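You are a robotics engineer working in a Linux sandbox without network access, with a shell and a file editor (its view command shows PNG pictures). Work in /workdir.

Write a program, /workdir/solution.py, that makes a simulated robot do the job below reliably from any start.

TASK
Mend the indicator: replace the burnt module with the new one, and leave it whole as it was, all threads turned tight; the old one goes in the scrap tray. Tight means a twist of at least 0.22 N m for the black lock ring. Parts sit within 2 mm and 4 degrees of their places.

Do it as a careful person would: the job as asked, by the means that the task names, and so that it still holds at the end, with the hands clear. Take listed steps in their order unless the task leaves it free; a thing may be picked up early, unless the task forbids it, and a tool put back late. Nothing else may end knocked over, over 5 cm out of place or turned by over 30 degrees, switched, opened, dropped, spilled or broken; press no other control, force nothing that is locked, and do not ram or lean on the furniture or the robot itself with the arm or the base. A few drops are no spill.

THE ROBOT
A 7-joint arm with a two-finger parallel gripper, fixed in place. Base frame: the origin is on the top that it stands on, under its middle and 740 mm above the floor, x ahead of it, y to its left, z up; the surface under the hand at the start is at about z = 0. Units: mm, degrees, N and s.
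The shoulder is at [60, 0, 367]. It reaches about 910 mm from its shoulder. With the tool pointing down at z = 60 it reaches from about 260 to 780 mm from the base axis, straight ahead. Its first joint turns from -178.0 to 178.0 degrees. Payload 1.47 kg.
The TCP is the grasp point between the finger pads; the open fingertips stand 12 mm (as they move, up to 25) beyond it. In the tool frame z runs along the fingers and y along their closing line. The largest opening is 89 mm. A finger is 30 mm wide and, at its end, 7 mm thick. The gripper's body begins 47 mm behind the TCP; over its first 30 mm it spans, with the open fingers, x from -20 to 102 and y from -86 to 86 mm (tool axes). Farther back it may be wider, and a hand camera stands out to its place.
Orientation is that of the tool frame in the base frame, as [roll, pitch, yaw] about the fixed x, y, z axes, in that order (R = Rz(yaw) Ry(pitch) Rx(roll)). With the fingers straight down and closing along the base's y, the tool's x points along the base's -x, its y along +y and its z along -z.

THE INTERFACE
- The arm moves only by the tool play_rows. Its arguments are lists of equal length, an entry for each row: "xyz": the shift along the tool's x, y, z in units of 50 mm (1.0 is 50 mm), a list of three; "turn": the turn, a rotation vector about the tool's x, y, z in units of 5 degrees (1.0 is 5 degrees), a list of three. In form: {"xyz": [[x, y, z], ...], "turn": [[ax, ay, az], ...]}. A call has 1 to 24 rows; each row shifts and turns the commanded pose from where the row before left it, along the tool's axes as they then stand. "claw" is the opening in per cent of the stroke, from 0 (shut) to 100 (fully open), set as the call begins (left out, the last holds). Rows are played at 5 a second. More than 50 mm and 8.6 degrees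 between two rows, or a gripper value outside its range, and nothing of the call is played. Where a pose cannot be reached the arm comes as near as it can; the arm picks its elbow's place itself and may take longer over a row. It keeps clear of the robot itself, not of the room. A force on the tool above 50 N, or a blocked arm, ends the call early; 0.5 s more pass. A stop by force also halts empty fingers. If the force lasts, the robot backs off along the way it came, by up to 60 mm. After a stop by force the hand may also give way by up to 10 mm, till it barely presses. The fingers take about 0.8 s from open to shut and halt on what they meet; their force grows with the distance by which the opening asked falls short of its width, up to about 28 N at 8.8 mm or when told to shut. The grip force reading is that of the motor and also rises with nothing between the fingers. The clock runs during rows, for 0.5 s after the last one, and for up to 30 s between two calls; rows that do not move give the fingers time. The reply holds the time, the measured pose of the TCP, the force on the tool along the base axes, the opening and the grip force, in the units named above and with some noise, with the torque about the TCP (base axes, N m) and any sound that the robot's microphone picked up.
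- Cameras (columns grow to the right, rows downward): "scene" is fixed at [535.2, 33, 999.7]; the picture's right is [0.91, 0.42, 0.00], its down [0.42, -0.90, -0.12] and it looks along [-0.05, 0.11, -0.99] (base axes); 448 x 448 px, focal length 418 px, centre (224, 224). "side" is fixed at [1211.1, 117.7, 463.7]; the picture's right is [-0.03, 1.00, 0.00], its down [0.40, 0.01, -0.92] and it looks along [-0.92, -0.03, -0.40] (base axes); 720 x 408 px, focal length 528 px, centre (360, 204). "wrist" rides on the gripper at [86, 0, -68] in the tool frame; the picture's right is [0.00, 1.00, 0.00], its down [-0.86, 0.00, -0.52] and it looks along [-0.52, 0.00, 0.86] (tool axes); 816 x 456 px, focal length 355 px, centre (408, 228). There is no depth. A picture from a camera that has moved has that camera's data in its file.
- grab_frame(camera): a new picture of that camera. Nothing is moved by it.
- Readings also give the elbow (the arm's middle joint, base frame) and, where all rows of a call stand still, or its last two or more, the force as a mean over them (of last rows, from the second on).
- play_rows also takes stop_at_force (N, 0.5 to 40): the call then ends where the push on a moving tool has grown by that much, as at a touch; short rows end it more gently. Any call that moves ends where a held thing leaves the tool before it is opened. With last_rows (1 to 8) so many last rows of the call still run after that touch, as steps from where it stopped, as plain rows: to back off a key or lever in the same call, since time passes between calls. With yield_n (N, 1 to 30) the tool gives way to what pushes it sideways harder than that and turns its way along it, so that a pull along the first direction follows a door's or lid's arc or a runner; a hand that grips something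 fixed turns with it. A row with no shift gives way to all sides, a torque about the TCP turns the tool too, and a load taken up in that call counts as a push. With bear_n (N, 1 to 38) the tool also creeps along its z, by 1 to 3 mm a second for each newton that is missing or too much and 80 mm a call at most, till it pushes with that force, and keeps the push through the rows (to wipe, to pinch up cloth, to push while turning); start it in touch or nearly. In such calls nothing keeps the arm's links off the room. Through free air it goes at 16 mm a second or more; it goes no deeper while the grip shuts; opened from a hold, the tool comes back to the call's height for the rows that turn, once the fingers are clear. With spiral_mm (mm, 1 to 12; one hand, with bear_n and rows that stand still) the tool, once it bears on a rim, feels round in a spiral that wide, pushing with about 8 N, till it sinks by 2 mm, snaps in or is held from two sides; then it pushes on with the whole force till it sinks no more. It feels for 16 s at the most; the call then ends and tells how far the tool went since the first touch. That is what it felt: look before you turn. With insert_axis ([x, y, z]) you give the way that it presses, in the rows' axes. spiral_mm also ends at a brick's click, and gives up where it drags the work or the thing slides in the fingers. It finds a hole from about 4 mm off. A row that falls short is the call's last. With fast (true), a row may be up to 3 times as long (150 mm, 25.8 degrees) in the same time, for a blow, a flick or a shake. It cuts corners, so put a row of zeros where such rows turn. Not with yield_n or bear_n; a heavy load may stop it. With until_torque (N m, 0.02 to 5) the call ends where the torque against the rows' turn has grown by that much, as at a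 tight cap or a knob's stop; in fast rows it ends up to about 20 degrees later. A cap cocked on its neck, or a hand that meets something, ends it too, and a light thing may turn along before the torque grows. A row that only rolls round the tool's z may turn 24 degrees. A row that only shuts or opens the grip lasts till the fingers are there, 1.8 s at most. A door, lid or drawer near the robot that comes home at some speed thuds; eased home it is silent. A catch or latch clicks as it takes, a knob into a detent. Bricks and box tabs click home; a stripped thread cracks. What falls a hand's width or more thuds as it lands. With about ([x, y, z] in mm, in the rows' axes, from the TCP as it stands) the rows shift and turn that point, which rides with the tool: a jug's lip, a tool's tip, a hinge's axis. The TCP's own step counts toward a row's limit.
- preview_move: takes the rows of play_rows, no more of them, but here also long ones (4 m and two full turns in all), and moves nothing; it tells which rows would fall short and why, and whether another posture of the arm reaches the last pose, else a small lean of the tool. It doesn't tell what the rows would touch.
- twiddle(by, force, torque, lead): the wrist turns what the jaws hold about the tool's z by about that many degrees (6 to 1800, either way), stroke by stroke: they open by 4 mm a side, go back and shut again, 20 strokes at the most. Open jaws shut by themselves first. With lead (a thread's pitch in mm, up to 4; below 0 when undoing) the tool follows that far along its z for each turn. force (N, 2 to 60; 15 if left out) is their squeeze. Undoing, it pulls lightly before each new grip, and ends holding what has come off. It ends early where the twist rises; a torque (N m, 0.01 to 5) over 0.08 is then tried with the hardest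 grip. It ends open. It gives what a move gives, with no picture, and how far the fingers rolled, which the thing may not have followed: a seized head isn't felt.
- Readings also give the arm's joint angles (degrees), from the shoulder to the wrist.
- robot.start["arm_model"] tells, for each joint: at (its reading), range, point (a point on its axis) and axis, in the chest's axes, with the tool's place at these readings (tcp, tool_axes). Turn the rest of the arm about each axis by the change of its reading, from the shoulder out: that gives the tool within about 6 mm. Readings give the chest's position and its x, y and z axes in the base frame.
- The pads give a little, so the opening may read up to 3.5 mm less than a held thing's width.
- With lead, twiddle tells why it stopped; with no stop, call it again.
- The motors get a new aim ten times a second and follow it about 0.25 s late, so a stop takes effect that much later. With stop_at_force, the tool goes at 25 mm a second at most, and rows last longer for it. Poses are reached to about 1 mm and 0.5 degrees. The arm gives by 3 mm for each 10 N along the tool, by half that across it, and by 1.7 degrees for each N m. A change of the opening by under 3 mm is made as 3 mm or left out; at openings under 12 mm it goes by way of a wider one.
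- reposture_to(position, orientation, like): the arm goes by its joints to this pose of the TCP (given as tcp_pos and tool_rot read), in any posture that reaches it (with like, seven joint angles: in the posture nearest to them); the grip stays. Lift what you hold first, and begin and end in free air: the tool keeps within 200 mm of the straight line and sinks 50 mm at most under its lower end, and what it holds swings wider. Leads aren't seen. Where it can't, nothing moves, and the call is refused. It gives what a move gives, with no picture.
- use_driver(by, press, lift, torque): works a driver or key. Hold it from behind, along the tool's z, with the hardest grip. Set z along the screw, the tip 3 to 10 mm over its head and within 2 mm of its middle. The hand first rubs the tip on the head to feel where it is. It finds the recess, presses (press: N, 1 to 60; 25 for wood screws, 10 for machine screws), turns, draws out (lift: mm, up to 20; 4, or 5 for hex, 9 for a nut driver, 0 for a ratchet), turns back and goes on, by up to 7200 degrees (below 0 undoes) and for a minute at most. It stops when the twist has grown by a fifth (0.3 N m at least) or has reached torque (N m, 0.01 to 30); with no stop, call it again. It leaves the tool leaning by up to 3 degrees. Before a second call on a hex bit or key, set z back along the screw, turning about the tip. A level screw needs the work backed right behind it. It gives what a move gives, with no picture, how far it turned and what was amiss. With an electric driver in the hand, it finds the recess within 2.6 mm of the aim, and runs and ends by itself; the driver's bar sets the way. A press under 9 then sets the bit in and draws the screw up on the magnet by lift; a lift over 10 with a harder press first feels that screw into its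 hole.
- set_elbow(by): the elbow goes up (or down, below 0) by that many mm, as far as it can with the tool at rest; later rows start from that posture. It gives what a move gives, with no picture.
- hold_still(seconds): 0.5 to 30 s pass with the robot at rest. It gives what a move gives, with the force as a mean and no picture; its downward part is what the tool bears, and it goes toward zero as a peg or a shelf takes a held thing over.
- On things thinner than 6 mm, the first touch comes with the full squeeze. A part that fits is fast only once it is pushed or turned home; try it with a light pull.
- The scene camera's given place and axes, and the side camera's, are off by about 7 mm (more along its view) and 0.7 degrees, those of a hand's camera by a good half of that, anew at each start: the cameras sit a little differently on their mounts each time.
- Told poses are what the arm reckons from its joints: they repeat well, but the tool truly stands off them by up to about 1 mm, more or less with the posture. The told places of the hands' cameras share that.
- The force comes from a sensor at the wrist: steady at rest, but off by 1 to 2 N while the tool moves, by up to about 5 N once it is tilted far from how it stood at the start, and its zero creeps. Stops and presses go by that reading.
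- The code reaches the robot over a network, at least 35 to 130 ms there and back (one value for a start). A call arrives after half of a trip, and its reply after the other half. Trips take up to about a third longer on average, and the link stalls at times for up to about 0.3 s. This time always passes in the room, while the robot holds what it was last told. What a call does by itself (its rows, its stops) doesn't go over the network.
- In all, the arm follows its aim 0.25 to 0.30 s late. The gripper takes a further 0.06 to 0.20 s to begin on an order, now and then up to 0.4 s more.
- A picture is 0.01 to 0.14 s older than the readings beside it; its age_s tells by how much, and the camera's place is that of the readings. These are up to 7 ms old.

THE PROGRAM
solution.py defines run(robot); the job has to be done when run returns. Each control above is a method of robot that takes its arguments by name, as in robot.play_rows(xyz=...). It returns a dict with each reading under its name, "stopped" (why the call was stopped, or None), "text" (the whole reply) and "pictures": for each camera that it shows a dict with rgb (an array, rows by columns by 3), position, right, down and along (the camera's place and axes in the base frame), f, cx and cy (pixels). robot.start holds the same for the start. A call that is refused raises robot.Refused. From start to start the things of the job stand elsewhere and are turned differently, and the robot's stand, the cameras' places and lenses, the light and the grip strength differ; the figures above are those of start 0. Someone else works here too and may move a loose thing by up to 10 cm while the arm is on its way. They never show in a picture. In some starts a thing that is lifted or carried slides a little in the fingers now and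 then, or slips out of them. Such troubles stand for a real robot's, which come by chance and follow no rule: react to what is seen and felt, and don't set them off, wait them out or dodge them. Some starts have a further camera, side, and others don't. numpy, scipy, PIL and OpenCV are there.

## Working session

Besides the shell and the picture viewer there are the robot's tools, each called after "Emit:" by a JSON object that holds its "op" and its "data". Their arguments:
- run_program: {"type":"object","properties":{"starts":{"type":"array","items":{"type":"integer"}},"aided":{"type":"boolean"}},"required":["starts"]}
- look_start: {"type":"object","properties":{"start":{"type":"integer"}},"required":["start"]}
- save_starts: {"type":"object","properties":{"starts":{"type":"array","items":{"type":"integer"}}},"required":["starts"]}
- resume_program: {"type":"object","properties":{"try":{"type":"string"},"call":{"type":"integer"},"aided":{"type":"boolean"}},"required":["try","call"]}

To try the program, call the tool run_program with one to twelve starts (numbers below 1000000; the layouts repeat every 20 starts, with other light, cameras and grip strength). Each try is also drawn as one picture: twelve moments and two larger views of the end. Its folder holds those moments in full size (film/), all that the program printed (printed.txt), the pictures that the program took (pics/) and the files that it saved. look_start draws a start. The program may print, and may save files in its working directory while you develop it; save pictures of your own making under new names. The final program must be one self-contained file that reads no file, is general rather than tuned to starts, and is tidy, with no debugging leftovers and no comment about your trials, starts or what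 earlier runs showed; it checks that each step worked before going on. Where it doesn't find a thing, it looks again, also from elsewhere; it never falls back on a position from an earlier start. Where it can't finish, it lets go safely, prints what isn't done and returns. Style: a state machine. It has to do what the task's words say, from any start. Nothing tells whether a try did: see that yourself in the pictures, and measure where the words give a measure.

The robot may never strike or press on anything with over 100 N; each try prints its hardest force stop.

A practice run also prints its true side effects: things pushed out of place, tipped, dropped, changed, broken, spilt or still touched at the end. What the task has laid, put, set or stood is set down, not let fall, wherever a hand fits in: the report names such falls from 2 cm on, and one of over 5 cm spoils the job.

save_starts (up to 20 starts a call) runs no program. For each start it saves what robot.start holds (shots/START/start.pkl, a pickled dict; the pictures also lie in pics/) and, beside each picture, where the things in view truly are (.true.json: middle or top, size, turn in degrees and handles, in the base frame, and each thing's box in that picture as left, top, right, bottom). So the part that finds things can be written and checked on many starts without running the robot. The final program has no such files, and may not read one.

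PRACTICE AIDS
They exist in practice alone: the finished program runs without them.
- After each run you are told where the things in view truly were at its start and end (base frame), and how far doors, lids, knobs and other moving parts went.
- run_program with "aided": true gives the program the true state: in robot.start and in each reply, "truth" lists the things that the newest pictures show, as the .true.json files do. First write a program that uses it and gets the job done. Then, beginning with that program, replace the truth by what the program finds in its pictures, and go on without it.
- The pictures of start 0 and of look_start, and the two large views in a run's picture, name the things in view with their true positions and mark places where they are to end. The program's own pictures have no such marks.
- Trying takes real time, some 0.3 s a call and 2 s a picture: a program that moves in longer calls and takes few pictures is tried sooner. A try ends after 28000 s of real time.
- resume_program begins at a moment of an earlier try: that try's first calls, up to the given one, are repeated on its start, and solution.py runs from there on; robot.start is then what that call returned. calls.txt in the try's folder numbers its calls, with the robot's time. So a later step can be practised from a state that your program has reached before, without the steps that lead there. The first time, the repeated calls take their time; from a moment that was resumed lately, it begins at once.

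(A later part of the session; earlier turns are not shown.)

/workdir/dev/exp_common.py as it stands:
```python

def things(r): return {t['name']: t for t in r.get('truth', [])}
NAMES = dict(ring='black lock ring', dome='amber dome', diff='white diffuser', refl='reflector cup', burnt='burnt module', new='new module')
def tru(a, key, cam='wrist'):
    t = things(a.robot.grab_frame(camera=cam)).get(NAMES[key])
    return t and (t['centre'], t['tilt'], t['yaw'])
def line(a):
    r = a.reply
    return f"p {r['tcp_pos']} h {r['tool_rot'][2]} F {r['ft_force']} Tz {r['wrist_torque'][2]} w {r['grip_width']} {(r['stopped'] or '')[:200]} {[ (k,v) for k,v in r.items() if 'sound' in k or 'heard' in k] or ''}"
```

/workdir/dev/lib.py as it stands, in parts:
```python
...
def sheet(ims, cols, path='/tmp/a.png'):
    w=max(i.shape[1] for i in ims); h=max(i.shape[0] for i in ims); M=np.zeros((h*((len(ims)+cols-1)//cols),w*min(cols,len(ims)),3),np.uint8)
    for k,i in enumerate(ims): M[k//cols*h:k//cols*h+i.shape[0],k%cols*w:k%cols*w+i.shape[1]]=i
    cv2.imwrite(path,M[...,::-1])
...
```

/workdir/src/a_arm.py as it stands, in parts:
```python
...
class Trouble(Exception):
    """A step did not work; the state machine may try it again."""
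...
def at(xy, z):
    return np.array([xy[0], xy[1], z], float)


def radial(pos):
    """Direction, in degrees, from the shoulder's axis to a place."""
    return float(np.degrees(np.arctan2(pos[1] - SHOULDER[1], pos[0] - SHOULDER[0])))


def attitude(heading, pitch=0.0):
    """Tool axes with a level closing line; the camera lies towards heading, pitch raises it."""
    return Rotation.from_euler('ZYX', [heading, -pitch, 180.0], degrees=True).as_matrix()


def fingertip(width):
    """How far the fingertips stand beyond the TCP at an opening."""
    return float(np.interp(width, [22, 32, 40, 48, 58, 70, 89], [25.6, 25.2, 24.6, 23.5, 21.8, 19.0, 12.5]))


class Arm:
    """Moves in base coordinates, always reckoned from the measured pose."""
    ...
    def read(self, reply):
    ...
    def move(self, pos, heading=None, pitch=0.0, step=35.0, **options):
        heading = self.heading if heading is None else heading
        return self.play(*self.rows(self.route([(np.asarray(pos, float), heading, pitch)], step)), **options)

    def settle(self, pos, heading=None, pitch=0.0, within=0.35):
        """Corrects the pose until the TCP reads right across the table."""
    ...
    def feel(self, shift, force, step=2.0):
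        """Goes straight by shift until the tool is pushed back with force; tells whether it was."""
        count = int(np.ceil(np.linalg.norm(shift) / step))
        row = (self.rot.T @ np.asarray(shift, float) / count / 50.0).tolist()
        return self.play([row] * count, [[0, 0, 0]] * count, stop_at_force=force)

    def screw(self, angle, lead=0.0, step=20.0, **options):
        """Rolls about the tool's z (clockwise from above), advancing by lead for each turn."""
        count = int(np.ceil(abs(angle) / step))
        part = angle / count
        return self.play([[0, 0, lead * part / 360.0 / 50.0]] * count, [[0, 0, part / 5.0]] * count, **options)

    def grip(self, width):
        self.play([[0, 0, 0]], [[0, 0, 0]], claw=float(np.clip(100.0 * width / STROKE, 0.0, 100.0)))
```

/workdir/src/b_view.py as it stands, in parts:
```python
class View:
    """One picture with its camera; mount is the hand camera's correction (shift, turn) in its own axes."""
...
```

```bash
cd /workdir && cat runs/009_start10/solution.py | tail -70; cat summ.py; python3 summ.py
```

```text
def park(a, xy, w, below):
    a.go((xy[0], xy[1], 140), down(180))
    a.go((xy[0], xy[1], tip(w)+below+8)); 
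    a.go((xy[0], xy[1], tip(w)+below-4), step=2, stop_at_force=3)
    snap(a)
    a.sync(); a.claw(w+14, 4); a.go((xy[0], xy[1], 140), down(180)); a.claw(89,1)

PARTS = dict(ring=('black lock ring',58,35,2), dome=('amber dome',42,44,14), diff=('white diffuser',35.6,62,3), refl=('reflector cup',35.2,44,6), burnt=('burnt module',22,44,6), new=('new module',22,44,6))
def tru(a, key, cam='wrist'):
    T = things(a.robot.grab_frame(camera=cam)); t = T.get(PARTS[key][0])
    return t and (t['centre'], t['tilt'])
def down_to(a, z, f=4, step=2.5, **kw):
    r = a.go((a.p[0], a.p[1], z), step=step, stop_at_force=f, **kw)
    if r['stopped'] and 'left' in r['stopped']: raise SystemExit('lost')
    return r
def carry(a, p, R=None, step=25):
    r = a.go(p, R, step=step)
    if r['stopped']: print('STOP', r['stopped']); raise SystemExit('lost')
def setdown(a, key, xy, R, z0=0):
    n, w, seat, up = PARTS[key]
    carry(a, (a.p[0], a.p[1], 130), R); carry(a, (xy[0], xy[1], 130), R); carry(a, (xy[0], xy[1], z0+up+tip(w)+14), R)
    down_to(a, z0+up+tip(w)-4, 3); a.claw(w+12, 2); a.go((xy[0], xy[1], 130), R)
def grasp(a, key, xy, foot, R):
    n, w, seat, up = PARTS[key]
    a.go((xy[0], xy[1], 130), R, claw=min(100,(w+16)/.89)); a.go((xy[0], xy[1], foot+up+tip(w)+30), R)
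    down_to(a, foot+up+tip(w), 6, 5); r = a.claw(0, 2)
    print('grasp', key, r['tcp_pos'], r['grip_width'], r['ft_force'])
    if abs(r['grip_width']-w) > 2: raise SystemExit('bad grip')

def tol(a, key, C, R, lift, offs):
    n, w, seat, up = PARTS[key]
    zs = seat+up+tip(w)
    for off in offs:
        carry(a, (C[0], C[1], zs+lift/2), R, 5); carry(a, (C[0], C[1], zs+lift), R, 8)
        o = R @ np.array([off[0], off[1], 0.])
        carry(a, (C[0]+o[0], C[1]+o[1], zs+lift), R)
        t0 = tru(a, key)
        r = down_to(a, zs-3, 4, 2.5); p = np.array(r['tcp_pos'])
        print(key, 'off', off, 'real', (R.T@(p-[C[0],C[1],zs])).round(1), 'F', (R.T@r['ft_force']).round(1), t0, '->', tru(a, key))

def run(robot):
    try: go(robot)
    except SystemExit as e: print('ABORT', e)

def go(robot):
    a = Arm(robot); C = np.array(things(robot.start)['amber dome']['centre'][:2])
    az = np.degrees(np.arctan2(C[1], C[0]-60)); R = down(az)
    q7 = a.r['joint angles'][6]
    r = robot.reposture_to(position=[C[0], C[1], 300], orientation=[180,0,az], like=[az,0,0,120,0,60,0]); a.r = r; a.sync(); print(r['joint angles'])
    for yaw in (-120, -40, 40, 120):
        a.go((C[0], C[1], 150), down(az+yaw), ang=8); a.look()
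    a.go((C[0], C[1], 100), R); a.look()
    down_to(a, 58.5, 6, 5)
    r = robot.twiddle(by=-1400, force=20, torque=0.6, lead=-2); print(brief(r)); a.r = r; a.sync()
    R2 = down(r['tool_rot'][2]); carry(a, (C[0], C[1], 130), R2, 8)
    tol(a, 'ring', C, R, 58, [(0,0),(0,1),(0,2),(1,0),(-1,0)])
    setdown(a, 'ring', C+[-90,130], R)
    grasp(a, 'dome', C, 44, R); tol(a, 'dome', C, R, 40, [(0,0),(0,1.5),(0,3),(1.5,0),(-1.5,0),(3,0)])
    setdown(a, 'dome', C+[0,130], R)
    grasp(a, 'diff', C, 62, R); tol(a, 'diff', C, R, 12, [(0,0),(0,1),(0,2),(0,3),(1,0),(-1,0),(2,0)])
    setdown(a, 'diff', C+[80,130], R)
    grasp(a, 'refl', C, 44, R); tol(a, 'refl', C, R, 20, [(0,0),(0,1),(0,2),(0,3),(1,0),(-1,0),(2,0)])
    setdown(a, 'refl', C+[40,200], R)
    grasp(a, 'burnt', C, 44, R); tol(a, 'burnt', C, R, 12, [(0,0),(0,1),(0,2),(0,3),(1,0),(-1,0),(2,0)])
    setdown(a, 'burnt', C+[-40,200], R)
    a.claw(89,1)
    for z in (120, 75):
        a.go((C[0], C[1], z), R); a.look()
    p,Rt = aim_cam((C[0],C[1],44),120,az,-25); a.go(p,Rt); a.look()
    a.go((C[0], C[1]+160, 170), R); a.look()
import json,glob,pickle,numpy as np
for s in range(20):
    d=pickle.load(open(f'shots/{s}/start.pkl','rb'))
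    th={}
    for f in glob.glob(f'shots/{s}/pics/*.true.json'):
        for t in json.load(open(f))['things']: th[t['name']]=t
    print(s,d['tcp_pos'],d['tool_rot'],d['joint angles'],list(d['pictures']), [round(p['f']) for p in d['pictures'].values()])
    for n,t in th.items():
        if n!='scrap': print('     ',n,t.get('centre'),t['size'],t['yaw'],t.get('foot_top_z'))
0 [452.6, 98.4, 344.2] [-179.9, 0.1, 179.9] [93.7, -39.5, -64.7, 125.4, -36.3, 77.0, -135.3] ['scene', 'wrist', 'side'] [418, 355, 528]
      new module [682.0, 67.0, 11.0] [22.0, 22.0, 14.0] -154.0 [4.0, 18.0]
      amber dome [450.0, 70.0, 65.0] [49.0, 49.0, 43.0] 180.0 [44.0, 87.0]
      black lock ring [450.0, 70.0, 43.0] [58.0, 58.0, 16.0] 180.0 [35.0, 51.0]
      spares tray [682.0, 67.0, 10.0] [110.0, 100.0, 20.0] -154.0 [0.0, 20.0]
      scrap tray [230.0, -20.0, 10.0] [110.0, 100.0, 20.0] 180.0 [0.0, 20.0]
      leaflet [405.0, -258.0, 133.0] [420.0, 193.0, 265.0] 172.0 [0.0, 265.0]
1 [31.2, -464.6, 318.5] [179.9, 0.0, -180.0] [-93.8, -0.2, 0.3, 118.5, 0.0, 61.7, 86.4] ['scene', 'wrist', 'side'] [615, 355, 560]
      new module [191.0, -401.0, 11.0] [22.0, 22.0, 14.0] 5.0 [4.0, 18.0]
      amber dome [400.0, -370.0, 65.0] [49.0, 49.0, 43.0] 0.0 [44.0, 87.0]
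      black lock ring [400.0, -370.0, 43.0] [58.0, 58.0, 16.0] 0.0 [35.0, 51.0]
      spares tray [191.0, -401.0, 10.0] [110.0, 100.0, 20.0] 5.0 [0.0, 20.0]
2 [461.1, -38.6, 288.9] [180.0, -0.1, 180.0] [83.9, 59.0, -108.4, 129.5, 54.9, 83.2, 131.3] ['scene', 'wrist', 'side'] [424, 355, 560]
      new module [678.0, -21.0, 11.0] [22.0, 22.0, 14.0] -158.0 [4.0, 18.0]
      amber dome [450.0, -30.0, 65.0] [49.0, 49.0, 43.0] 180.0 [44.0, 87.0]
      black lock ring [450.0, -30.0, 43.0] [58.0, 58.0, 16.0] 180.0 [35.0, 51.0]
      spares tray [678.0, -21.0, 10.0] [110.0, 100.0, 20.0] -158.0 [0.0, 20.0]
      scrap tray [230.0, -120.0, 10.0] [110.0, 100.0, 20.0] 180.0 [0.0, 20.0]
      leaflet [327.0, -358.0, 133.0] [420.0, 193.0, 265.0] -175.0 [0.0, 265.0]
3 [378.9, 359.5, 320.2] [-180.0, 0.0, 180.0] [42.6, 2.5, 6.0, 115.2, -0.3, 62.2, -131.3] ['scene', 'wrist', 'side'] [536, 355, 560]
      new module [732.0, 13.0, 11.0] [22.0, 22.0, 14.0] -179.0 [4.0, 18.0]
      amber dome [550.0, 70.0, 65.0] [49.0, 49.0, 43.0] 180.0 [44.0, 87.0]
      black lock ring [550.0, 70.0, 43.0] [58.0, 58.0, 16.0] 180.0 [35.0, 51.0]
4 [478.3, 236.9, 305.3] [180.0, 0.0, 180.0] [12.3, 3.6, 17.6, 116.6, -1.2, 60.0, -149.5] ['scene', 'wrist', 'side'] [615, 355, 560]
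      new module [657.0, -25.0, 11.0] [22.0, 22.0, 14.0] -156.0 [4.0, 18.0]
      amber dome [500.0, 20.0, 65.0] [49.0, 49.0, 43.0] 180.0 [44.0, 87.0]
      black lock ring [500.0, 20.0, 43.0] [58.0, 58.0, 16.0] 180.0 [35.0, 51.0]
      spares tray [657.0, -25.0, 10.0] [110.0, 100.0, 20.0] -156.0 [0.0, 20.0]
5 [407.6, 131.5, 285.0] [180.0, 0.0, -179.9] [75.4, -25.7, -51.0, 139.7, -23.1, 59.3, -140.4] ['scene', 'wrist', 'side'] [459, 355, 560]
      new module [782.0, 29.0, 11.0] [22.0, 22.0, 14.0] 167.0 [4.0, 18.0]
      amber dome [550.0, 70.0, 65.0] [49.0, 49.0, 43.0] -180.0 [44.0, 87.0]
      black lock ring [550.0, 70.0, 43.0] [58.0, 58.0, 16.0] -180.0 [35.0, 51.0]
      scrap tray [330.0, -20.0, 10.0] [110.0, 100.0, 20.0] -180.0 [0.0, 20.0]
      leaflet [534.0, -216.0, 133.0] [420.0, 193.0, 265.0] 173.0 [0.0, 265.0]
6 [459.6, -15.0, 359.0] [180.0, 0.1, 179.9] [79.2, -43.8, -63.0, 124.0, -38.6, 81.7, -149.0] ['scene', 'wrist', 'side'] [498, 355, 560]
      new module [732.0, 0.0, 11.0] [22.0, 22.0, 14.0] 162.0 [4.0, 18.0]
      amber dome [550.0, 120.0, 65.0] [49.0, 49.0, 43.0] 180.0 [44.0, 87.0]
      black lock ring [550.0, 120.0, 43.0] [58.0, 58.0, 16.0] 180.0 [35.0, 51.0]
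      leaflet [483.0, -216.0, 133.0] [420.0, 193.0, 265.0] 175.0 [0.0, 265.0]
      scrap tray [330.0, 30.0, 10.0] [110.0, 100.0, 20.0] 180.0 [0.0, 20.0]
      spares tray [732.0, 0.0, 10.0] [110.0, 100.0, 20.0] 162.0 [0.0, 20.0]
7 [307.3, 353.8, 371.6] [-180.0, 0.0, -180.0] [49.0, -8.8, 5.7, 119.0, 0.9, 69.7, -125.8] ['scene', 'wrist', 'side'] [546, 355, 560]
      new module [692.0, 61.0, 11.0] [22.0, 22.0, 14.0] -172.0 [4.0, 18.0]
      amber dome [500.0, 120.0, 65.0] [49.0, 49.0, 43.0] 180.0 [44.0, 87.0]
      black lock ring [500.0, 120.0, 43.0] [58.0, 58.0, 16.0] 180.0 [35.0, 51.0]
8 [460.2, 51.2, 269.0] [-180.0, 0.0, 180.0] [85.5, -31.0, -72.3, 134.3, -34.2, 60.9, -145.8] ['scene', 'wrist', 'side'] [558, 355, 560]
      new module [594.0, 9.0, 11.0] [22.0, 22.0, 14.0] 150.0 [4.0, 18.0]
      amber dome [450.0, 70.0, 65.0] [49.0, 49.0, 43.0] 180.0 [44.0, 87.0]
      black lock ring [450.0, 70.0, 43.0] [58.0, 58.0, 16.0] 180.0 [35.0, 51.0]
      spares tray [594.0, 9.0, 10.0] [110.0, 100.0, 20.0] 150.0 [0.0, 20.0]
      leaflet [475.0, -248.0, 133.0] [420.0, 193.0, 265.0] -172.0 [0.0, 265.0]
      scrap tray [230.0, -20.0, 10.0] [110.0, 100.0, 20.0] 180.0 [0.0, 20.0]
9 [241.9, 297.4, 351.5] [-180.0, -0.1, 179.9] [50.7, -24.7, 6.8, 136.6, 3.1, 68.0, -124.2] ['scene', 'wrist', 'side'] [558, 355, 551]
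      new module [323.0, 640.0, 11.0] [22.0, 22.0, 14.0] -112.0 [4.0, 18.0]
      amber dome [280.0, 450.0, 65.0] [49.0, 49.0, 43.0] -90.0 [44.0, 87.0]
      black lock ring [280.0, 450.0, 43.0] [58.0, 58.0, 16.0] -90.0 [35.0, 51.0]
      scrap tray [370.0, 230.0, 10.0] [110.0, 100.0, 20.0] -90.0 [0.0, 20.0]
      leaflet [558.0, 441.0, 133.0] [420.0, 193.0, 265.0] -90.0 [0.0, 265.0]
10 [382.9, -165.0, 365.4] [-180.0, 0.0, 179.9] [-32.8, -22.2, 5.0, 132.4, 2.0, 69.8, 151.2] ['scene', 'wrist', 'side'] [615, 355, 560]
      new module [652.0, -40.0, 11.0] [22.0, 22.0, 14.0] 169.0 [4.0, 18.0]
      amber dome [500.0, 20.0, 65.0] [49.0, 49.0, 43.0] 180.0 [44.0, 87.0]
      black lock ring [500.0, 20.0, 43.0] [58.0, 58.0, 16.0] 180.0 [35.0, 51.0]
      leaflet [579.0, -278.0, 133.0] [420.0, 193.0, 265.0] 178.0 [0.0, 265.0]
      scrap tray [280.0, -70.0, 10.0] [110.0, 100.0, 20.0] 180.0 [0.0, 20.0]
11 [486.3, 220.9, 294.6] [-180.0, 0.1, -180.0] [9.5, 4.1, 18.3, 117.9, -1.5, 58.2, -151.5] ['scene', 'wrist', 'side'] [513, 355, 560]
      new module [626.0, -100.0, 11.0] [22.0, 22.0, 14.0] 155.0 [4.0, 18.0]
      amber dome [450.0, -30.0, 65.0] [49.0, 49.0, 43.0] 180.0 [44.0, 87.0]
      black lock ring [450.0, -30.0, 43.0] [58.0, 58.0, 16.0] 180.0 [35.0, 51.0]
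12 [334.6, 125.8, 263.4] [-180.0, 0.1, -180.0] [57.4, -34.1, -31.9, 154.4, -20.7, 57.1, -138.3] ['scene', 'wrist', 'side'] [615, 355, 560]
      new module [471.0, 158.0, 11.0] [22.0, 22.0, 14.0] -61.0 [4.0, 18.0]
      amber dome [516.0, -120.0, 65.0] [49.0, 49.0, 43.0] -45.0 [44.0, 87.0]
      black lock ring [516.0, -120.0, 43.0] [58.0, 58.0, 16.0] -45.0 [35.0, 51.0]
      spares tray [471.0, 158.0, 10.0] [110.0, 100.0, 20.0] -61.0 [0.0, 20.0]
13 [404.0, -150.8, 335.5] [179.9, 0.1, -180.0] [-44.6, -19.5, 18.9, 134.1, 7.0, 64.6, 150.3] ['scene', 'wrist', 'side'] [478, 355, 560]
      new module [669.0, -339.0, 11.0] [22.0, 22.0, 14.0] 178.0 [4.0, 18.0]
      amber dome [500.0, -230.0, 65.0] [49.0, 49.0, 43.0] 180.0 [44.0, 87.0]
      black lock ring [500.0, -230.0, 43.0] [58.0, 58.0, 16.0] 180.0 [35.0, 51.0]
      scrap tray [280.0, -320.0, 10.0] [110.0, 100.0, 20.0] 180.0 [0.0, 20.0]
14 [434.8, 257.1, 296.3] [-180.0, 0.0, -180.0] [28.9, -1.0, 5.5, 123.3, 0.1, 57.6, -145.6] ['scene', 'wrist', 'side'] [615, 355, 560]
      new module [643.0, -61.0, 11.0] [22.0, 22.0, 14.0] -158.0 [4.0, 18.0]
      amber dome [450.0, -80.0, 65.0] [49.0, 49.0, 43.0] -180.0 [44.0, 87.0]
      black lock ring [450.0, -80.0, 43.0] [58.0, 58.0, 16.0] -180.0 [35.0, 51.0]
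15 [72.0, 403.7, 333.0] [-179.9, 0.0, -179.9] [82.0, -12.6, 5.9, 129.2, 1.5, 63.5, -93.1] ['scene', 'wrist', 'side'] [502, 355, 520]
      new module [232.0, 411.0, 11.0] [22.0, 22.0, 14.0] -2.0 [4.0, 18.0]
      amber dome [450.0, 280.0, 65.0] [49.0, 49.0, 43.0] 0.0 [44.0, 87.0]
      black lock ring [450.0, 280.0, 43.0] [58.0, 58.0, 16.0] 0.0 [35.0, 51.0]
      spares tray [232.0, 411.0, 10.0] [110.0, 100.0, 20.0] -2.0 [0.0, 20.0]
16 [460.4, -47.2, 324.8] [-180.0, 0.0, 180.0] [-93.4, -50.7, 67.8, 126.7, 46.3, 81.8, 135.2] ['scene', 'wrist', 'side'] [535, 355, 560]
      new module [758.0, -45.0, 11.0] [22.0, 22.0, 14.0] -162.0 [4.0, 18.0]
      amber dome [550.0, 20.0, 65.0] [49.0, 49.0, 43.0] 180.0 [44.0, 87.0]
      black lock ring [550.0, 20.0, 43.0] [58.0, 58.0, 16.0] 180.0 [35.0, 51.0]
      leaflet [484.0, -268.0, 133.0] [420.0, 193.0, 265.0] -176.0 [0.0, 265.0]
      scrap tray [330.0, -70.0, 10.0] [110.0, 100.0, 20.0] 180.0 [0.0, 20.0]
      spares tray [758.0, -45.0, 10.0] [110.0, 100.0, 20.0] -162.0 [0.0, 20.0]
17 [427.0, -118.6, 362.8] [179.9, -0.1, -180.0] [-45.0, -19.2, 24.0, 128.6, 8.2, 69.3, 154.9] ['scene', 'wrist', 'side'] [538, 355, 560]
      new module [547.0, -83.0, 11.0] [22.0, 22.0, 14.0] -178.0 [4.0, 18.0]
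      amber dome [400.0, 20.0, 65.0] [49.0, 49.0, 43.0] -180.0 [44.0, 87.0]
      black lock ring [400.0, 20.0, 43.0] [58.0, 58.0, 16.0] -180.0 [35.0, 51.0]
      leaflet [333.0, -274.0, 133.0] [420.0, 193.0, 265.0] -177.0 [0.0, 265.0]
      spares tray [547.0, -83.0, 10.0] [110.0, 100.0, 20.0] -178.0 [0.0, 20.0]
      scrap tray [180.0, -70.0, 10.0] [110.0, 100.0, 20.0] -180.0 [0.0, 20.0]
18 [442.4, 199.5, 319.0] [-180.0, 0.0, 180.0] [37.0, -6.8, -9.1, 125.7, -1.2, 61.0, -151.5] ['scene', 'wrist', 'side'] [508, 355, 560]
      new module [712.0, -26.0, 11.0] [22.0, 22.0, 14.0] -152.0 [4.0, 18.0]
      amber dome [500.0, 70.0, 65.0] [49.0, 49.0, 43.0] -180.0 [44.0, 87.0]
      black lock ring [500.0, 70.0, 43.0] [58.0, 58.0, 16.0] -180.0 [35.0, 51.0]
      scrap tray [280.0, -20.0, 10.0] [110.0, 100.0, 20.0] -180.0 [0.0, 20.0]
19 [250.7, -386.7, 371.7] [-180.0, 0.0, -180.0] [-67.7, -8.9, 3.7, 119.2, 0.6, 69.7, 115.8] ['scene', 'wrist', 'side'] [418, 355, 560]
      new module [503.0, -206.0, 11.0] [22.0, 22.0, 14.0] -172.0 [4.0, 18.0]
      amber dome [350.0, -80.0, 65.0] [49.0, 49.0, 43.0] 180.0 [44.0, 87.0]
      black lock ring [350.0, -80.0, 43.0] [58.0, 58.0, 16.0] 180.0 [35.0, 51.0]
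      leaflet [238.0, -423.0, 133.0] [420.0, 193.0, 265.0] -177.0 [0.0, 265.0]
      scrap tray [130.0, -170.0, 10.0] [110.0, 100.0, 20.0] 180.0 [0.0, 20.0]
```

```bash
cd /workdir && cat >> dev/exp_common.py <<'EOF'
import pickle
COUNT = [0]
def shot(a, label, cam='wrist'):
    r = a.robot.grab_frame(camera=cam); a.read(r); COUNT[0] += 1
    pickle.dump(dict(pic=r['pictures'][cam], pos=a.pos, rot=a.rot, width=a.width, truth=things(r), label=label), open('shot_%03d_%s.pkl' % (COUNT[0], label), 'wb'))
    return things(r)
PARTS = dict(ring=(58,35,2), dome=(42,44,14), diff=(35.6,62,3), refl=(35.2,44,6), burnt=(22,44,6), new=(22,44,6))
def zt(key, foot): w, _, up = PARTS[key]; return foot + up + fingertip(w)
def xgrasp(a, key, xy, foot, h):
    w = PARTS[key][0]
    a.move(at(xy,140), h, claw=min(100,(w+16)/.89)); a.move(at(xy, zt(key,foot)+25), h); a.settle(at(xy, zt(key,foot)+25), h)
    a.feel([0,0,-25], 6, 5); a.settle(at(xy, zt(key,foot)), h); a.grip(0); print('grasp', key, line(a))
    if abs(a.width - w) > 2.5: raise Trouble('bad grip')
def xput(a, key, xy, z0, h):
    a.move(at(a.pos,140)); a.move(at(xy,140), h); a.move(at(xy, zt(key,z0)+12), h); a.feel([0,0,-18], 3, 2.5); print('put', key, line(a))
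    a.grip(PARTS[key][0]+14); a.move(at(xy,140), h)
def xunscrew(a, C, az):
    a.move(at(C,100), az+75, claw=80); a.settle(at(C,100)); a.feel([0,0,-41.2], 6, 5); z = 58.8
    for k in range(8):
        a.move(at(C,z), az-80); a.settle(at(C,z), az-80); a.grip(0); a.screw(-160, 2, 20); z = a.pos[2]
        if k >= 5:
            held = a.feel([0,0,4], 4, 1); print('pull', held, line(a))
            if not held: return
        a.grip(71)
    raise Trouble('ring stays')
EOF
cat src/a_arm.py dev/exp_common.py > solution.py && cat >> solution.py <<'EOF'
def run(robot):
    try: go(robot)
    except Trouble as e: print('ABORT', e)
def spiral(a, key, C, h, off, lift):
    zs = zt(key, PARTS[key][1]); o = attitude(h) @ np.array([off[0], off[1], 0.])
    a.move(at(a.pos, zs+lift), step=10); a.move(at(C,zs+lift)+o, h); a.settle(at(C,zs+lift)+o, h)
    s = a.feel([0,0,-lift-3], 4, 2.5); t0 = a.reply['clock']
    print(key, off, 'touch', (a.pos-at(C,zs)).round(1), a.force, tru(a,key))
    r = a.read(a.robot.play_rows(xyz=[[0,0,0]]*2, turn=[[0,0,0]]*2, bear_n=8, spiral_mm=4))
    print('    spiral', round(r['clock']-t0,1), (a.pos-at(C,zs)).round(1), a.force, tru(a,key), r['stopped'], '|', r['text'].split('\n')[-2:])
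def go(robot):
    a = Arm(robot); C = np.array(things(robot.start)['amber dome']['centre'][:2]); az = radial(C)
    N = np.array(things(robot.start)['new module']['centre'][:2])
    a.read(robot.reposture_to(position=[C[0], C[1], 300], orientation=[180,0,az], like=[az,0,0,120,0,60,0]))
    shot(a,'high'); shot(a,'scene','scene')
    for k,(dh,z) in enumerate(((-100,200),(-100,110),(-35,110),(35,110),(100,110),(100,200))):
        a.move(at(C,z), az+dh); shot(a,'cal')
    xunscrew(a, C, az); a.move(at(C,120), step=10); a.move(at(C,140), az); shot(a,'hand_ring')
    P = dict(ring=C+[-100,130], dome=C+[0,130], diff=C+[100,130], refl=C+[50,220])
    for key in ('ring','dome','diff','refl'):
        if key != 'ring':
            xgrasp(a, key, C, PARTS[key][1], az); shot(a,'grip_'+key); a.move(at(C,140), step=10); shot(a,'hand_'+key)
        xput(a, key, P[key], 0, az); a.grip(89); shot(a,'park_'+key)
        a.move(at(P[key],100), az); shot(a,'park_'+key); a.move(at(C,120), az); shot(a,'stack_after_'+key)
    xgrasp(a, 'burnt', C, 44, az); shot(a,'grip_burnt'); a.move(at(C,140), step=10); shot(a,'hand_burnt')
    xput(a, 'burnt', C+[-50,220], 0, az); a.grip(89); shot(a,'park_burnt'); a.move(at(C+[-50,220],80), az); shot(a,'park_burnt')
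    a.move(at(C+[0,170],260), az); shot(a,'all'); a.move(at(C,140), az)
    for dh in (-60, 60): a.move(at(C,100), az+dh); shot(a,'empty')
    a.move(at(N,140), radial(N)); shot(a,'new'); a.move(at(N,80), radial(N)); shot(a,'new')
    xgrasp(a, 'new', N, 4, radial(N)); shot(a,'grip_new'); a.move(at(N,140), step=15); shot(a,'hand_new'); a.move(at(C,140), az)
    for key, lift in (('new',10),('refl',20),('diff',12),('dome',42),('ring',56)):
        if key != 'new':
            xy = np.array(tru(a,key,'scene')[0][:2]) if tru(a,key,'scene') else P[key]
            xgrasp(a, key, xy, 0, az); shot(a,'grip_'+key); a.move(at(xy,150), step=15); a.move(at(C,150), az); shot(a,'hand_'+key)
        for off in ((2,0),(0,2),(-2,-1),(0,0)): spiral(a, key, C, az, off, lift)
        shot(a,'seated_held_'+key); a.grip(PARTS[key][0]+14); a.move(at(C,120), az); a.grip(89); shot(a,'seated_'+key)
EOF
```

```text
(no output)
```

Emit:
{"op": "run_program", "data": {"starts": [30], "aided": true}}

```text
start 30: the program crashed; ended at 4 s after 2 calls; force stops 0; side effects: none; picture: runs/014_start30/film.png
truly, at the start (base frame, mm): new module middle [652.0, -40.0, 11.0], turned 169.0 degrees; amber dome middle [500.0, 20.0, 65.0], turned 180.0 degrees; black lock ring middle [500.0, 20.0, 43.0], turned 180.0 degrees; scrap top [280.0, -70.0, 4.0], turned 180.0 degrees; leaflet middle [579.0, -278.0, 133.0], turned 178.0 degrees; scrap tray middle [280.0, -70.0, 10.0], turned 180.0 degrees
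truly, at the end (base frame, mm): new module middle [652.0, -40.0, 11.0], turned 169.0 degrees; amber dome middle [500.0, 20.0, 65.0], turned 180.0 degrees; black lock ring middle [500.0, 20.0, 43.0], turned 180.0 degrees; scrap top [280.0, -70.0, 4.0], turned 180.0 degrees; spares tray middle [652.0, -40.0, 10.0], turned 169.0 degrees; leaflet middle [579.0, -278.0, 133.0], turned 178.0 degrees; scrap tray middle [280.0, -70.0, 10.0], turned 180.0 degrees
Traceback (most recent call last):
  File "solution.py", line 158, in run
    try: go(robot)
         ~~^^^^^^^
  File "solution.py", line 171, in go
    shot(a,'high'); shot(a,'scene','scene')
    ~~~~^^^^^^^^^^
  File "solution.py", line 135, in shot
    r = a.robot.grab_frame(camera=cam); a.read(r); COUNT[0] += 1
                                        ~~~~~~^^^
  File "solution.py", line 51, in read
    self.pos = np.array(reply['tcp_pos'], float)
                        ~~~~~^^^^^^^^^^^
KeyError: 'tcp_pos'
```

```bash
cd /workdir && sed -i "s/r = a.robot.grab_frame(camera=cam); a.read(r); COUNT/r = a.robot.grab_frame(camera=cam); COUNT/" dev/exp_common.py solution.py && sed -i "s/    shot(a,'high'); shot(a,'scene','scene')/    shot(a,'high'); shot(a,'scene','scene'); r = robot.grab_frame(camera='wrist'); print(r.keys(), r['text'], {k:v for k,v in r['pictures']['wrist'].items() if k != 'rgb'}, a.pos, list(a.reply['pictures']))/" solution.py
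```

```text
(no output)
```

Emit:
{"op": "run_program", "data": {"starts": [30], "aided": true}}

```text
start 30: the program ran to its end; ended at 695 s after 458 calls; force stops 0; side effects: none; picture: runs/015_start30/film.png
truly, at the start (base frame, mm): new module middle [652.0, -40.0, 11.0], turned 169.0 degrees; amber dome middle [500.0, 20.0, 65.0], turned 180.0 degrees; black lock ring middle [500.0, 20.0, 43.0], turned 180.0 degrees; scrap top [280.0, -70.0, 4.0], turned 180.0 degrees; leaflet middle [579.0, -278.0, 133.0], turned 178.0 degrees; scrap tray middle [280.0, -70.0, 10.0], turned 180.0 degrees
truly, at the end (base frame, mm): new module middle [499.0, 19.0, 51.0], turned -180.0 degrees; amber dome middle [501.0, 20.0, 65.0], turned 176.0 degrees; black lock ring middle [500.0, 20.0, 48.0], turned -26.0 degrees; burnt module middle [451.0, 240.0, 7.0], turned 180.0 degrees; scrap top [280.0, -70.0, 4.0], turned 180.0 degrees; spares tray middle [652.0, -40.0, 10.0], turned 169.0 degrees; scrap tray middle [280.0, -70.0, 10.0], turned 180.0 degrees; leaflet middle [579.0, -278.0, 133.0], turned 178.0 degrees

dome (-2, -1) touch [-1.3  0.4 24.7] [ 0.2 -0.6  0.2] ([498.0, 20.0, 92.0], 2, 179.0)
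    spiral 15.9 [-6.4 -3.2 -0.5] [1.8 0.4 0.8] ([493.0, 17.0, 68.0], 9, 176.0) stopped in row 2: it sank and bears again, or is held from two sides; the commanded pose is now the measured one | ['chest axes: [[1.0, 0.0, 0.0], [0.0, 1.0, 0.0], [0.0, 0.0, 1.0]]', 'stopped in row 2: it sank and bears again, or is held from two sides; the commanded pose is now the measured one']
dome (0, 0) touch [ 0.1  0.3 33.4] [ 0.6 -0.7  0.3] ([499.0, 20.0, 102.0], 7, 177.0)
    spiral 19.3 [ 3.1  0.1 -4.7] [-2.8  1.   3.5] ([502.0, 20.0, 65.0], 0, 176.0) None | ['chest position: [0.1, -0.1, 366.9]', 'chest axes: [[1.0, 0.0, 0.0], [0.0, 1.0, 0.0], [0.0, 0.0, 1.0]]']
grasp ring p [401.0, 150.8, 23.6] h 2.6 F [0.5, -0.4, 0.9] Tz 0.0 w 58.1  
ring (2, 0) touch [-0.3 -0.3  6. ] [-4.5  0.4  0. ] ([500.0, 20.0, 50.0], 0, -24.0)
    spiral 9.0 [-1.2 -0.4  4. ] [ 0.1 -0.3  0. ] ([500.0, 20.0, 48.0], 0, -24.0) stopped in row 2: it sank and bears again, or is held from two sides; the commanded pose is now the measured one | ['chest axes: [[1.0, 0.0, 0.0], [0.0, 1.0, 0.0], [0.0, 0.0, 1.0]]', 'stopped in row 2: it sank and bears again, or is held from two sides; the commanded pose is now the measured one']
ring (0, 2) touch [-0.7 -2.  31.8] [ 0.2 -0.4  0.8] ([500.0, 18.0, 76.0], 1, -24.0)
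    spiral 9.4 [3.1 0.2 2.9] [-0.1 -0.5  1. ] ([503.0, 20.0, 50.0], 5, -27.0) stopped in row 2: it sank and bears again, or is held from two sides; the commanded pose is now the measured one | ['chest axes: [[1.0, 0.0, 0.0], [0.0, 1.0, 0.0], [0.0, 0.0, 1.0]]', 'stopped in row 2: it sank and bears again, or is held from two sides; the commanded pose is now the measured one']
ring (-2, -1) touch [-1.5  0.8 30.8] [ 0.7 -0.1  0.4] ([498.0, 21.0, 77.0], 2, -29.0)
    spiral 4.5 [-0.5  0.2 22.8] [ 0.3 -0.5  1.7] ([499.0, 20.0, 70.0], 17, -32.0) stopped in row 2: it sank and bears again, or is held from two sides; the commanded pose is now the measured one | ['chest axes: [[1.0, 0.0, 0.0], [0.0, 1.0, 0.0], [0.0, 0.0, 1.0]]', 'stopped in row 2: it sank and bears again, or is held from two sides; the commanded pose is now the measured one']
ring (0, 0) touch [-0.7  0.  22.8] [ 0.2 -0.6  1.2] ([499.0, 20.0, 70.0], 17, -33.0)
    spiral 17.3 [-0.2 -1.2 21.7] [-2.4 -0.3  9.3] ([499.0, 19.0, 70.0], 18, -32.0) None | ['chest position: [0.0, -0.1, 366.9]', 'chest axes: [[1.0, 0.0, 0.0002], [0.0, 1.0, 0.0], [-0.0002, 0.0, 1.0]]']
```

```bash
cd /workdir && sed -e "s/; the commanded pose.*//" -e "s/| \['chest.*//" runs/015_start30/printed.txt | cut -c1-700; ls runs/015_start30
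```

```text
dict_keys(['stopped', 'text', 'taken', 'truth', 'pictures']) taken {'position': array([586.8,  25.4, 367.1]), 'right': array([ 0.0478, -0.9988,  0.0035]), 'down': array([-0.8527, -0.0389,  0.5208]), 'along': array([-0.5201, -0.0279, -0.8537]), 'f': 354.7, 'cx': 408.0, 'cy': 228.0, 'age_s': 0.043} [500.   20.9 299.4] []
pull False p [500.0, 20.6, 69.0] h 82.5 F [0.2, -0.4, -0.1] Tz 0.0 w 58.1  
put ring p [400.6, 150.8, 24.1] h 2.6 F [0.4, -0.3, 0.5] Tz 0.02 w 58.1 stopped in row 7: the force on the tool changed by as much as was asked
grasp dome p [499.3, 19.7, 82.5] h 2.6 F [0.4, -0.3, 0.2] Tz 0.0 w 42.0  
put dome p [499.1, 149.7, 38.1] h 2.7 F [0.5, 0.0, 0.4] Tz 0.01 w 42.0 stopped in row 7: the force on the tool changed by as much as was asked
grasp diff p [500.1, 20.2, 90.0] h 2.4 F [0.5, 0.0, 0.0] Tz 0.01 w 35.7  
put diff p [599.5, 150.8, 28.2] h 2.4 F [0.2, -0.4, 0.6] Tz 0.01 w 35.7 stopped in row 7: the force on the tool changed by as much as was asked
grasp refl p [500.2, 20.1, 74.6] h 2.5 F [0.2, -0.2, 0.2] Tz 0.01 w 35.3  
put refl p [549.7, 240.8, 30.5] h 2.6 F [0.1, -0.3, 0.9] Tz 0.02 w 35.3 stopped in row 8: the force on the tool changed by as much as was asked
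grasp burnt p [499.7, 20.2, 75.9] h 2.6 F [0.1, -0.5, 0.0] Tz 0.01 w 22.0  
put burnt p [450.5, 239.6, 32.1] h 2.6 F [0.3, -0.1, 0.1] Tz 0.01 w 22.0 stopped in row 7: the force on the tool changed by as much as was asked
grasp new p [652.1, -40.2, 36.0] h -4.2 F [0.2, -0.5, 0.3] Tz 0.02 w 21.7  
new (2, 0) touch [ 1.8 -0.4  3.6] [ 0.2 -0.4  0.3] ([502.0, 20.0, 54.0], 0, 175.0)
    spiral 9.4 [-0.5 -1.1  0.3] [0.8 0.4 0.9] ([500.0, 19.0, 51.0], 1, 176.0) stopped in row 2: it sank and bears again, or is held from two sides
new (0, 2) touch [ 0.6 -0.9  0.4] [-0.1  0.   0.6] ([500.0, 19.0, 51.0], 0, 175.0)
    spiral 17.3 [ 0.2  1.  -0.3] [-3.  -8.6  9.9] ([500.0, 21.0, 51.0], 0, 178.0) None 
new (-2, -1) touch [-0.7  0.   2.4] [ 1.9 -0.6  0.6] ([499.0, 20.0, 54.0], 0, 174.0)
    spiral 17.7 [-0.6  0.3 -0.7] [0.2 0.1 6.9] ([499.0, 20.0, 51.0], 0, 178.0) None 
new (0, 0) touch [ 0.3  0.5 -0.8] [ 0.3 -0.8  0.5] ([500.0, 20.0, 51.0], 0, 174.0)
    spiral 8.1 [-0.5 -1.  -0.8] [ 0.6 -0.1  0.5] ([500.0, 19.0, 51.0], 1, 176.0) stopped in row 2: it sank and bears again, or is held from two sides
grasp refl p [549.8, 240.7, 30.7] h 2.6 F [0.6, -0.4, 0.3] Tz 0.01 w 35.3  
refl (2, 0) touch [1.5 0.5 2.9] [ 0.2 -0.6  0.3] ([501.0, 20.0, 59.0], 0, -180.0)
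    spiral 17.3 [-0.8  0.4 -2.3] [ 2.6 -4.8  6.9] ([499.0, 20.0, 56.0], 0, 180.0) None 
refl (0, 2) touch [ 0.3 -0.9 -2.1] [-0.4  2.   1.3] ([500.0, 19.0, 56.0], 1, 178.0)
    spiral 8.6 [-0.3  0.1 -3. ] [ 0.5 -0.5  0.3] ([499.0, 20.0, 56.0], 0, 177.0) stopped in row 2: it sank and bears again, or is held from two sides
refl (-2, -1) touch [-1.9  0.9  0.6] [ 0.4 -0.6  0.8] ([498.0, 21.0, 60.0], 0, 177.0)
    spiral 8.7 [-0.3 -0.4 -4.2] [ 0.5 -0.4  0.8] ([499.0, 20.0, 56.0], 0, 176.0) stopped in row 2: it sank and bears again, or is held from two sides
refl (0, 0) touch [-0.1  0.1 -3.7] [ 1.2 -1.1  0.2] ([500.0, 20.0, 56.0], 1, 175.0)
    spiral 7.5 [ 0.  -0.8 -4.4] [0.5 0.1 0.7] ([499.0, 19.0, 56.0], 1, 174.0) stopped in row 2: it sank and bears again, or is held from two sides
grasp diff p [598.9, 150.9, 27.7] h 2.9 F [0.2, -0.4, -0.2] Tz 0.0 w 35.7  
diff (2, 0) touch [2.3 0.  6. ] [ 0.1 -0.2  0.8] ([503.0, 20.0, 76.0], 1, 179.0)
    spiral 8.0 [ 6.6  0.9 -0.4] [ 0.2 -0.5  0.8] ([507.0, 21.0, 71.0], 29, 176.0) stopped in row 2: it sank and bears again, or is held from two sides
diff (0, 2) touch [ 0.6 -1.7 11.1] [ 0.6 -0.3  0.4] ([501.0, 18.0, 82.0], 25, 176.0)
    spiral 6.3 [ 2.4 -0.3 -3.1] [ 0.  -0.6  0.3] ([501.0, 20.0, 70.0], 0, 174.0) stopped in row 2: it sank and bears again, or is held from two sides
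diff (-2, -1) touch [-1.5  0.8  2.7] [ 0.3 -0.4  0.1] ([498.0, 21.0, 76.0], 1, 173.0)
    spiral 3.2 [-0.4 -0.5 -3.3] [ 1.1 -0.2  1.4] ([499.0, 19.0, 70.0], 0, 172.0) stopped in row 2: it sank and bears again, or is held from two sides
diff (0, 0) touch [ 0.5  0.2 -2.3] [0.4 0.  0.3] ([499.0, 20.0, 71.0], 0, 172.0)
    spiral 17.4 [-0.1 -0.4 -3.5] [ 5.  -0.2  5.5] ([499.0, 19.0, 70.0], 0, 172.0) None 
grasp dome p [498.9, 149.0, 38.9] h 2.5 F [0.5, -0.8, 0.6] Tz 0.0 w 42.0  
dome (2, 0) touch [ 1.7  0.2 30. ] [ 0.2 -0.6  0.2] ([502.0, 20.0, 95.0], 1, 180.0)
    spiral 19.1 [ 1.2 -2.1 -1.7] [-1.2 -2.3  9.3] ([501.0, 18.0, 65.0], 0, 179.0) None 
dome (0, 2) touch [ 0.2 -2.5 25.2] [ 0.3 -0.1  1.4] ([500.0, 17.0, 92.0], 0, 179.0)
    spiral 7.1 [ 0.1  0.2 -2. ] [ 0.  -0.7  0.8] ([500.0, 20.0, 65.0], 0, 179.0) stopped in row 2: it sank and bears again, or is held from two sides
dome (-2, -1) touch [-1.3  0.4 24.7] [ 0.2 -0.6  0.2] ([498.0, 20.0, 92.0], 2, 179.0)
    spiral 15.9 [-6.4 -3.2 -0.5] [1.8 0.4 0.8] ([493.0, 17.0, 68.0], 9, 176.0) stopped in row 2: it sank and bears again, or is held from two sides
dome (0, 0) touch [ 0.1  0.3 33.4] [ 0.6 -0.7  0.3] ([499.0, 20.0, 102.0], 7, 177.0)
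    spiral 19.3 [ 3.1  0.1 -4.7] [-2.8  1.   3.5] ([502.0, 20.0, 65.0], 0, 176.0) None 
grasp ring p [401.0, 150.8, 23.6] h 2.6 F [0.5, -0.4, 0.9] Tz 0.0 w 58.1  
ring (2, 0) touch [-0.3 -0.3  6. ] [-4.5  0.4  0. ] ([500.0, 20.0, 50.0], 0, -24.0)
    spiral 9.0 [-1.2 -0.4  4. ] [ 0.1 -0.3  0. ] ([500.0, 20.0, 48.0], 0, -24.0) stopped in row 2: it sank and bears again, or is held from two sides
ring (0, 2) touch [-0.7 -2.  31.8] [ 0.2 -0.4  0.8] ([500.0, 18.0, 76.0], 1, -24.0)
    spiral 9.4 [3.1 0.2 2.9] [-0.1 -0.5  1. ] ([503.0, 20.0, 50.0], 5, -27.0) stopped in row 2: it sank and bears again, or is held from two sides
ring (-2, -1) touch [-1.5  0.8 30.8] [ 0.7 -0.1  0.4] ([498.0, 21.0, 77.0], 2, -29.0)
    spiral 4.5 [-0.5  0.2 22.8] [ 0.3 -0.5  1.7] ([499.0, 20.0, 70.0], 17, -32.0) stopped in row 2: it sank and bears again, or is held from two sides
ring (0, 0) touch [-0.7  0.  22.8] [ 0.2 -0.6  1.2] ([499.0, 20.0, 70.0], 17, -33.0)
    spiral 17.3 [-0.2 -1.2 21.7] [-2.4 -0.3  9.3] ([499.0, 19.0, 70.0], 18, -32.0) None 
calls.txt
film
film.png
pics
printed.txt
shot_001_high.pkl
shot_002_scene.pkl
shot_003_cal.pkl
shot_004_cal.pkl
shot_005_cal.pkl
shot_006_cal.pkl
shot_007_cal.pkl
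shot_008_cal.pkl
shot_009_hand_ring.pkl
shot_010_park_ring.pkl
shot_011_park_ring.pkl
shot_012_stack_after_ring.pkl
shot_013_grip_dome.pkl
shot_014_hand_dome.pkl
shot_015_park_dome.pkl
shot_016_park_dome.pkl
shot_017_stack_after_dome.pkl
shot_018_grip_diff.pkl
shot_019_hand_diff.pkl
shot_020_park_diff.pkl
shot_021_park_diff.pkl
shot_022_stack_after_diff.pkl
shot_023_grip_refl.pkl
shot_024_hand_refl.pkl
shot_025_park_refl.pkl
shot_026_park_refl.pkl
shot_027_stack_after_refl.pkl
shot_028_grip_burnt.pkl
shot_029_hand_burnt.pkl
shot_030_park_burnt.pkl
shot_031_park_burnt.pkl
shot_032_all.pkl
shot_033_empty.pkl
shot_034_empty.pkl
shot_035_new.pkl
shot_036_new.pkl
shot_037_grip_new.pkl
shot_038_hand_new.pkl
shot_039_seated_held_new.pkl
shot_040_seated_new.pkl
shot_041_grip_refl.pkl
shot_042_hand_refl.pkl
shot_043_seated_held_refl.pkl
shot_044_seated_refl.pkl
shot_045_grip_diff.pkl
shot_046_hand_diff.pkl
shot_047_seated_held_diff.pkl
shot_048_seated_diff.pkl
shot_049_grip_dome.pkl
shot_050_hand_dome.pkl
shot_051_seated_held_dome.pkl
shot_052_seated_dome.pkl
shot_053_grip_ring.pkl
shot_054_hand_ring.pkl
shot_055_seated_held_ring.pkl
shot_056_seated_ring.pkl
solution.py
```

```bash
cd /workdir && cat >> dev/lib.py <<'EOF'
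class SA:
    def __init__(s,d): s.pos,s.rot,s.width=d['pos'],d['rot'],d['width']
def load(pat, mount=None):
    out=[]
    for f in sorted(glob.glob(pat)):
        d=pickle.load(open(f,'rb')); v=View(d['pic'],mount,SA(d) if d['pic']['rgb'].shape[1]==816 else None); v.truth=d['truth']; v.label=os.path.basename(f)[5:-4]; v.d=d; out.append(v)
    return out
def crop(v,box,k=2,gamma=.8):
    im=cv2.resize((255*(v.rgb[box[1]:box[3],box[0]:box[2]]/255)**gamma).astype(np.uint8),None,fx=k,fy=k,interpolation=cv2.INTER_CUBIC)
    cv2.putText(im,getattr(v,'label',''),(3,12),0,.45,(255,255,0),1); return im
EOF
cat > /tmp/t.py <<'EOF'
exec(open('/workdir/dev/lib.py').read())
V=load('/workdir/runs/015_start30/shot_*_hand_*.pkl')
sheet([crop(v,(258,130,558,400),1.5) for v in V[:6]],3)
EOF
python3 /tmp/t.py
```

```text
(no output)
```

View /tmp/a.png

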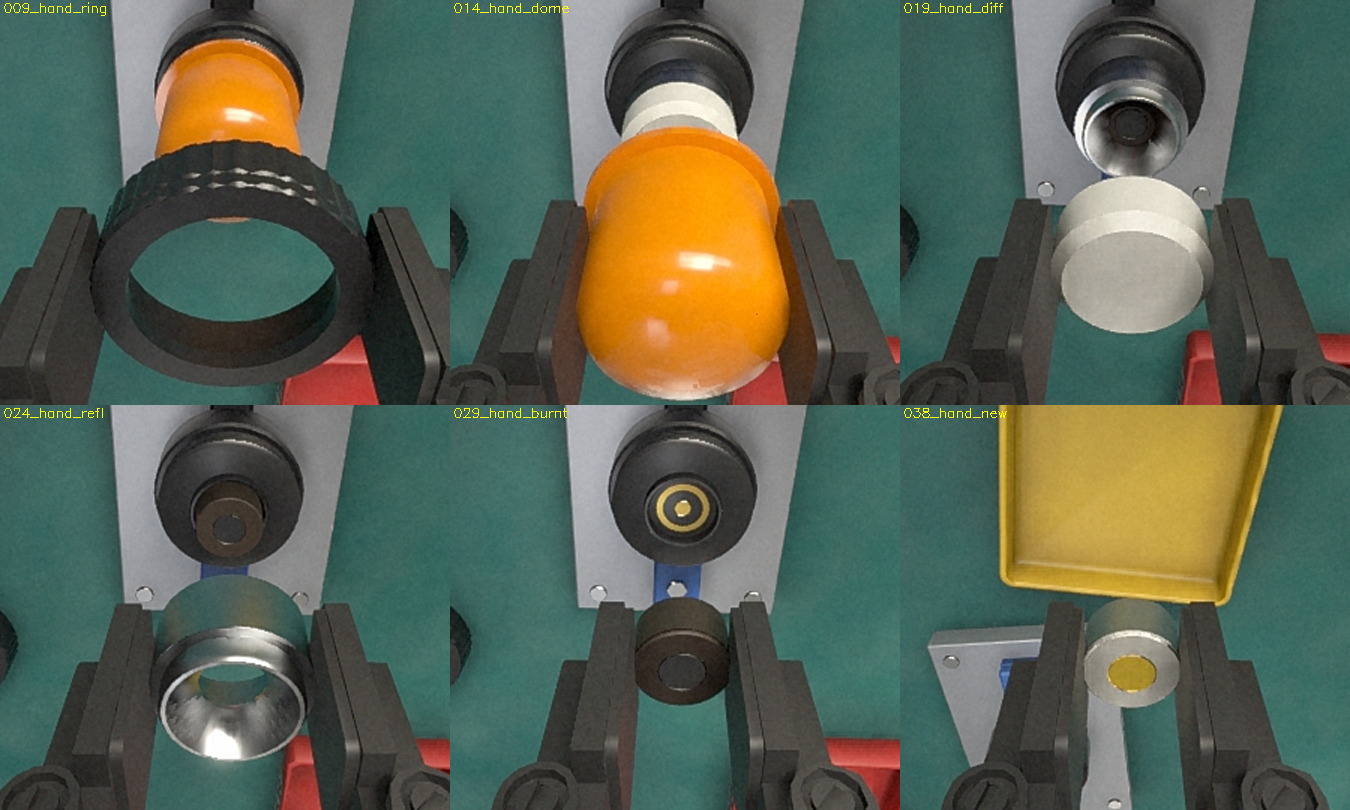

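```bash
cd /workdir && cat > /tmp/t.py <<'EOF'
exec(open('/workdir/dev/lib.py').read())
V=load('/workdir/runs/015_start30/shot_*_park_*.pkl')[1::2]+load('/workdir/runs/015_start30/shot_036*.pkl')+load('/workdir/runs/015_start30/shot_0??_seated_[nrd]*.pkl')+load('/workdir/runs/015_start30/shot_033*.pkl')
sheet([crop(v,(328,100,488,300),2) for v in V],4)
V=load('/workdir/runs/015_start30/shot_032*.pkl')+load('/workdir/runs/015_start30/shot_001*.pkl')
sheet([crop(v,(0,0,816,456),1) for v in V],1,'/tmp/b.png')
EOF
python3 /tmp/t.py
```

```text
(no output)
```

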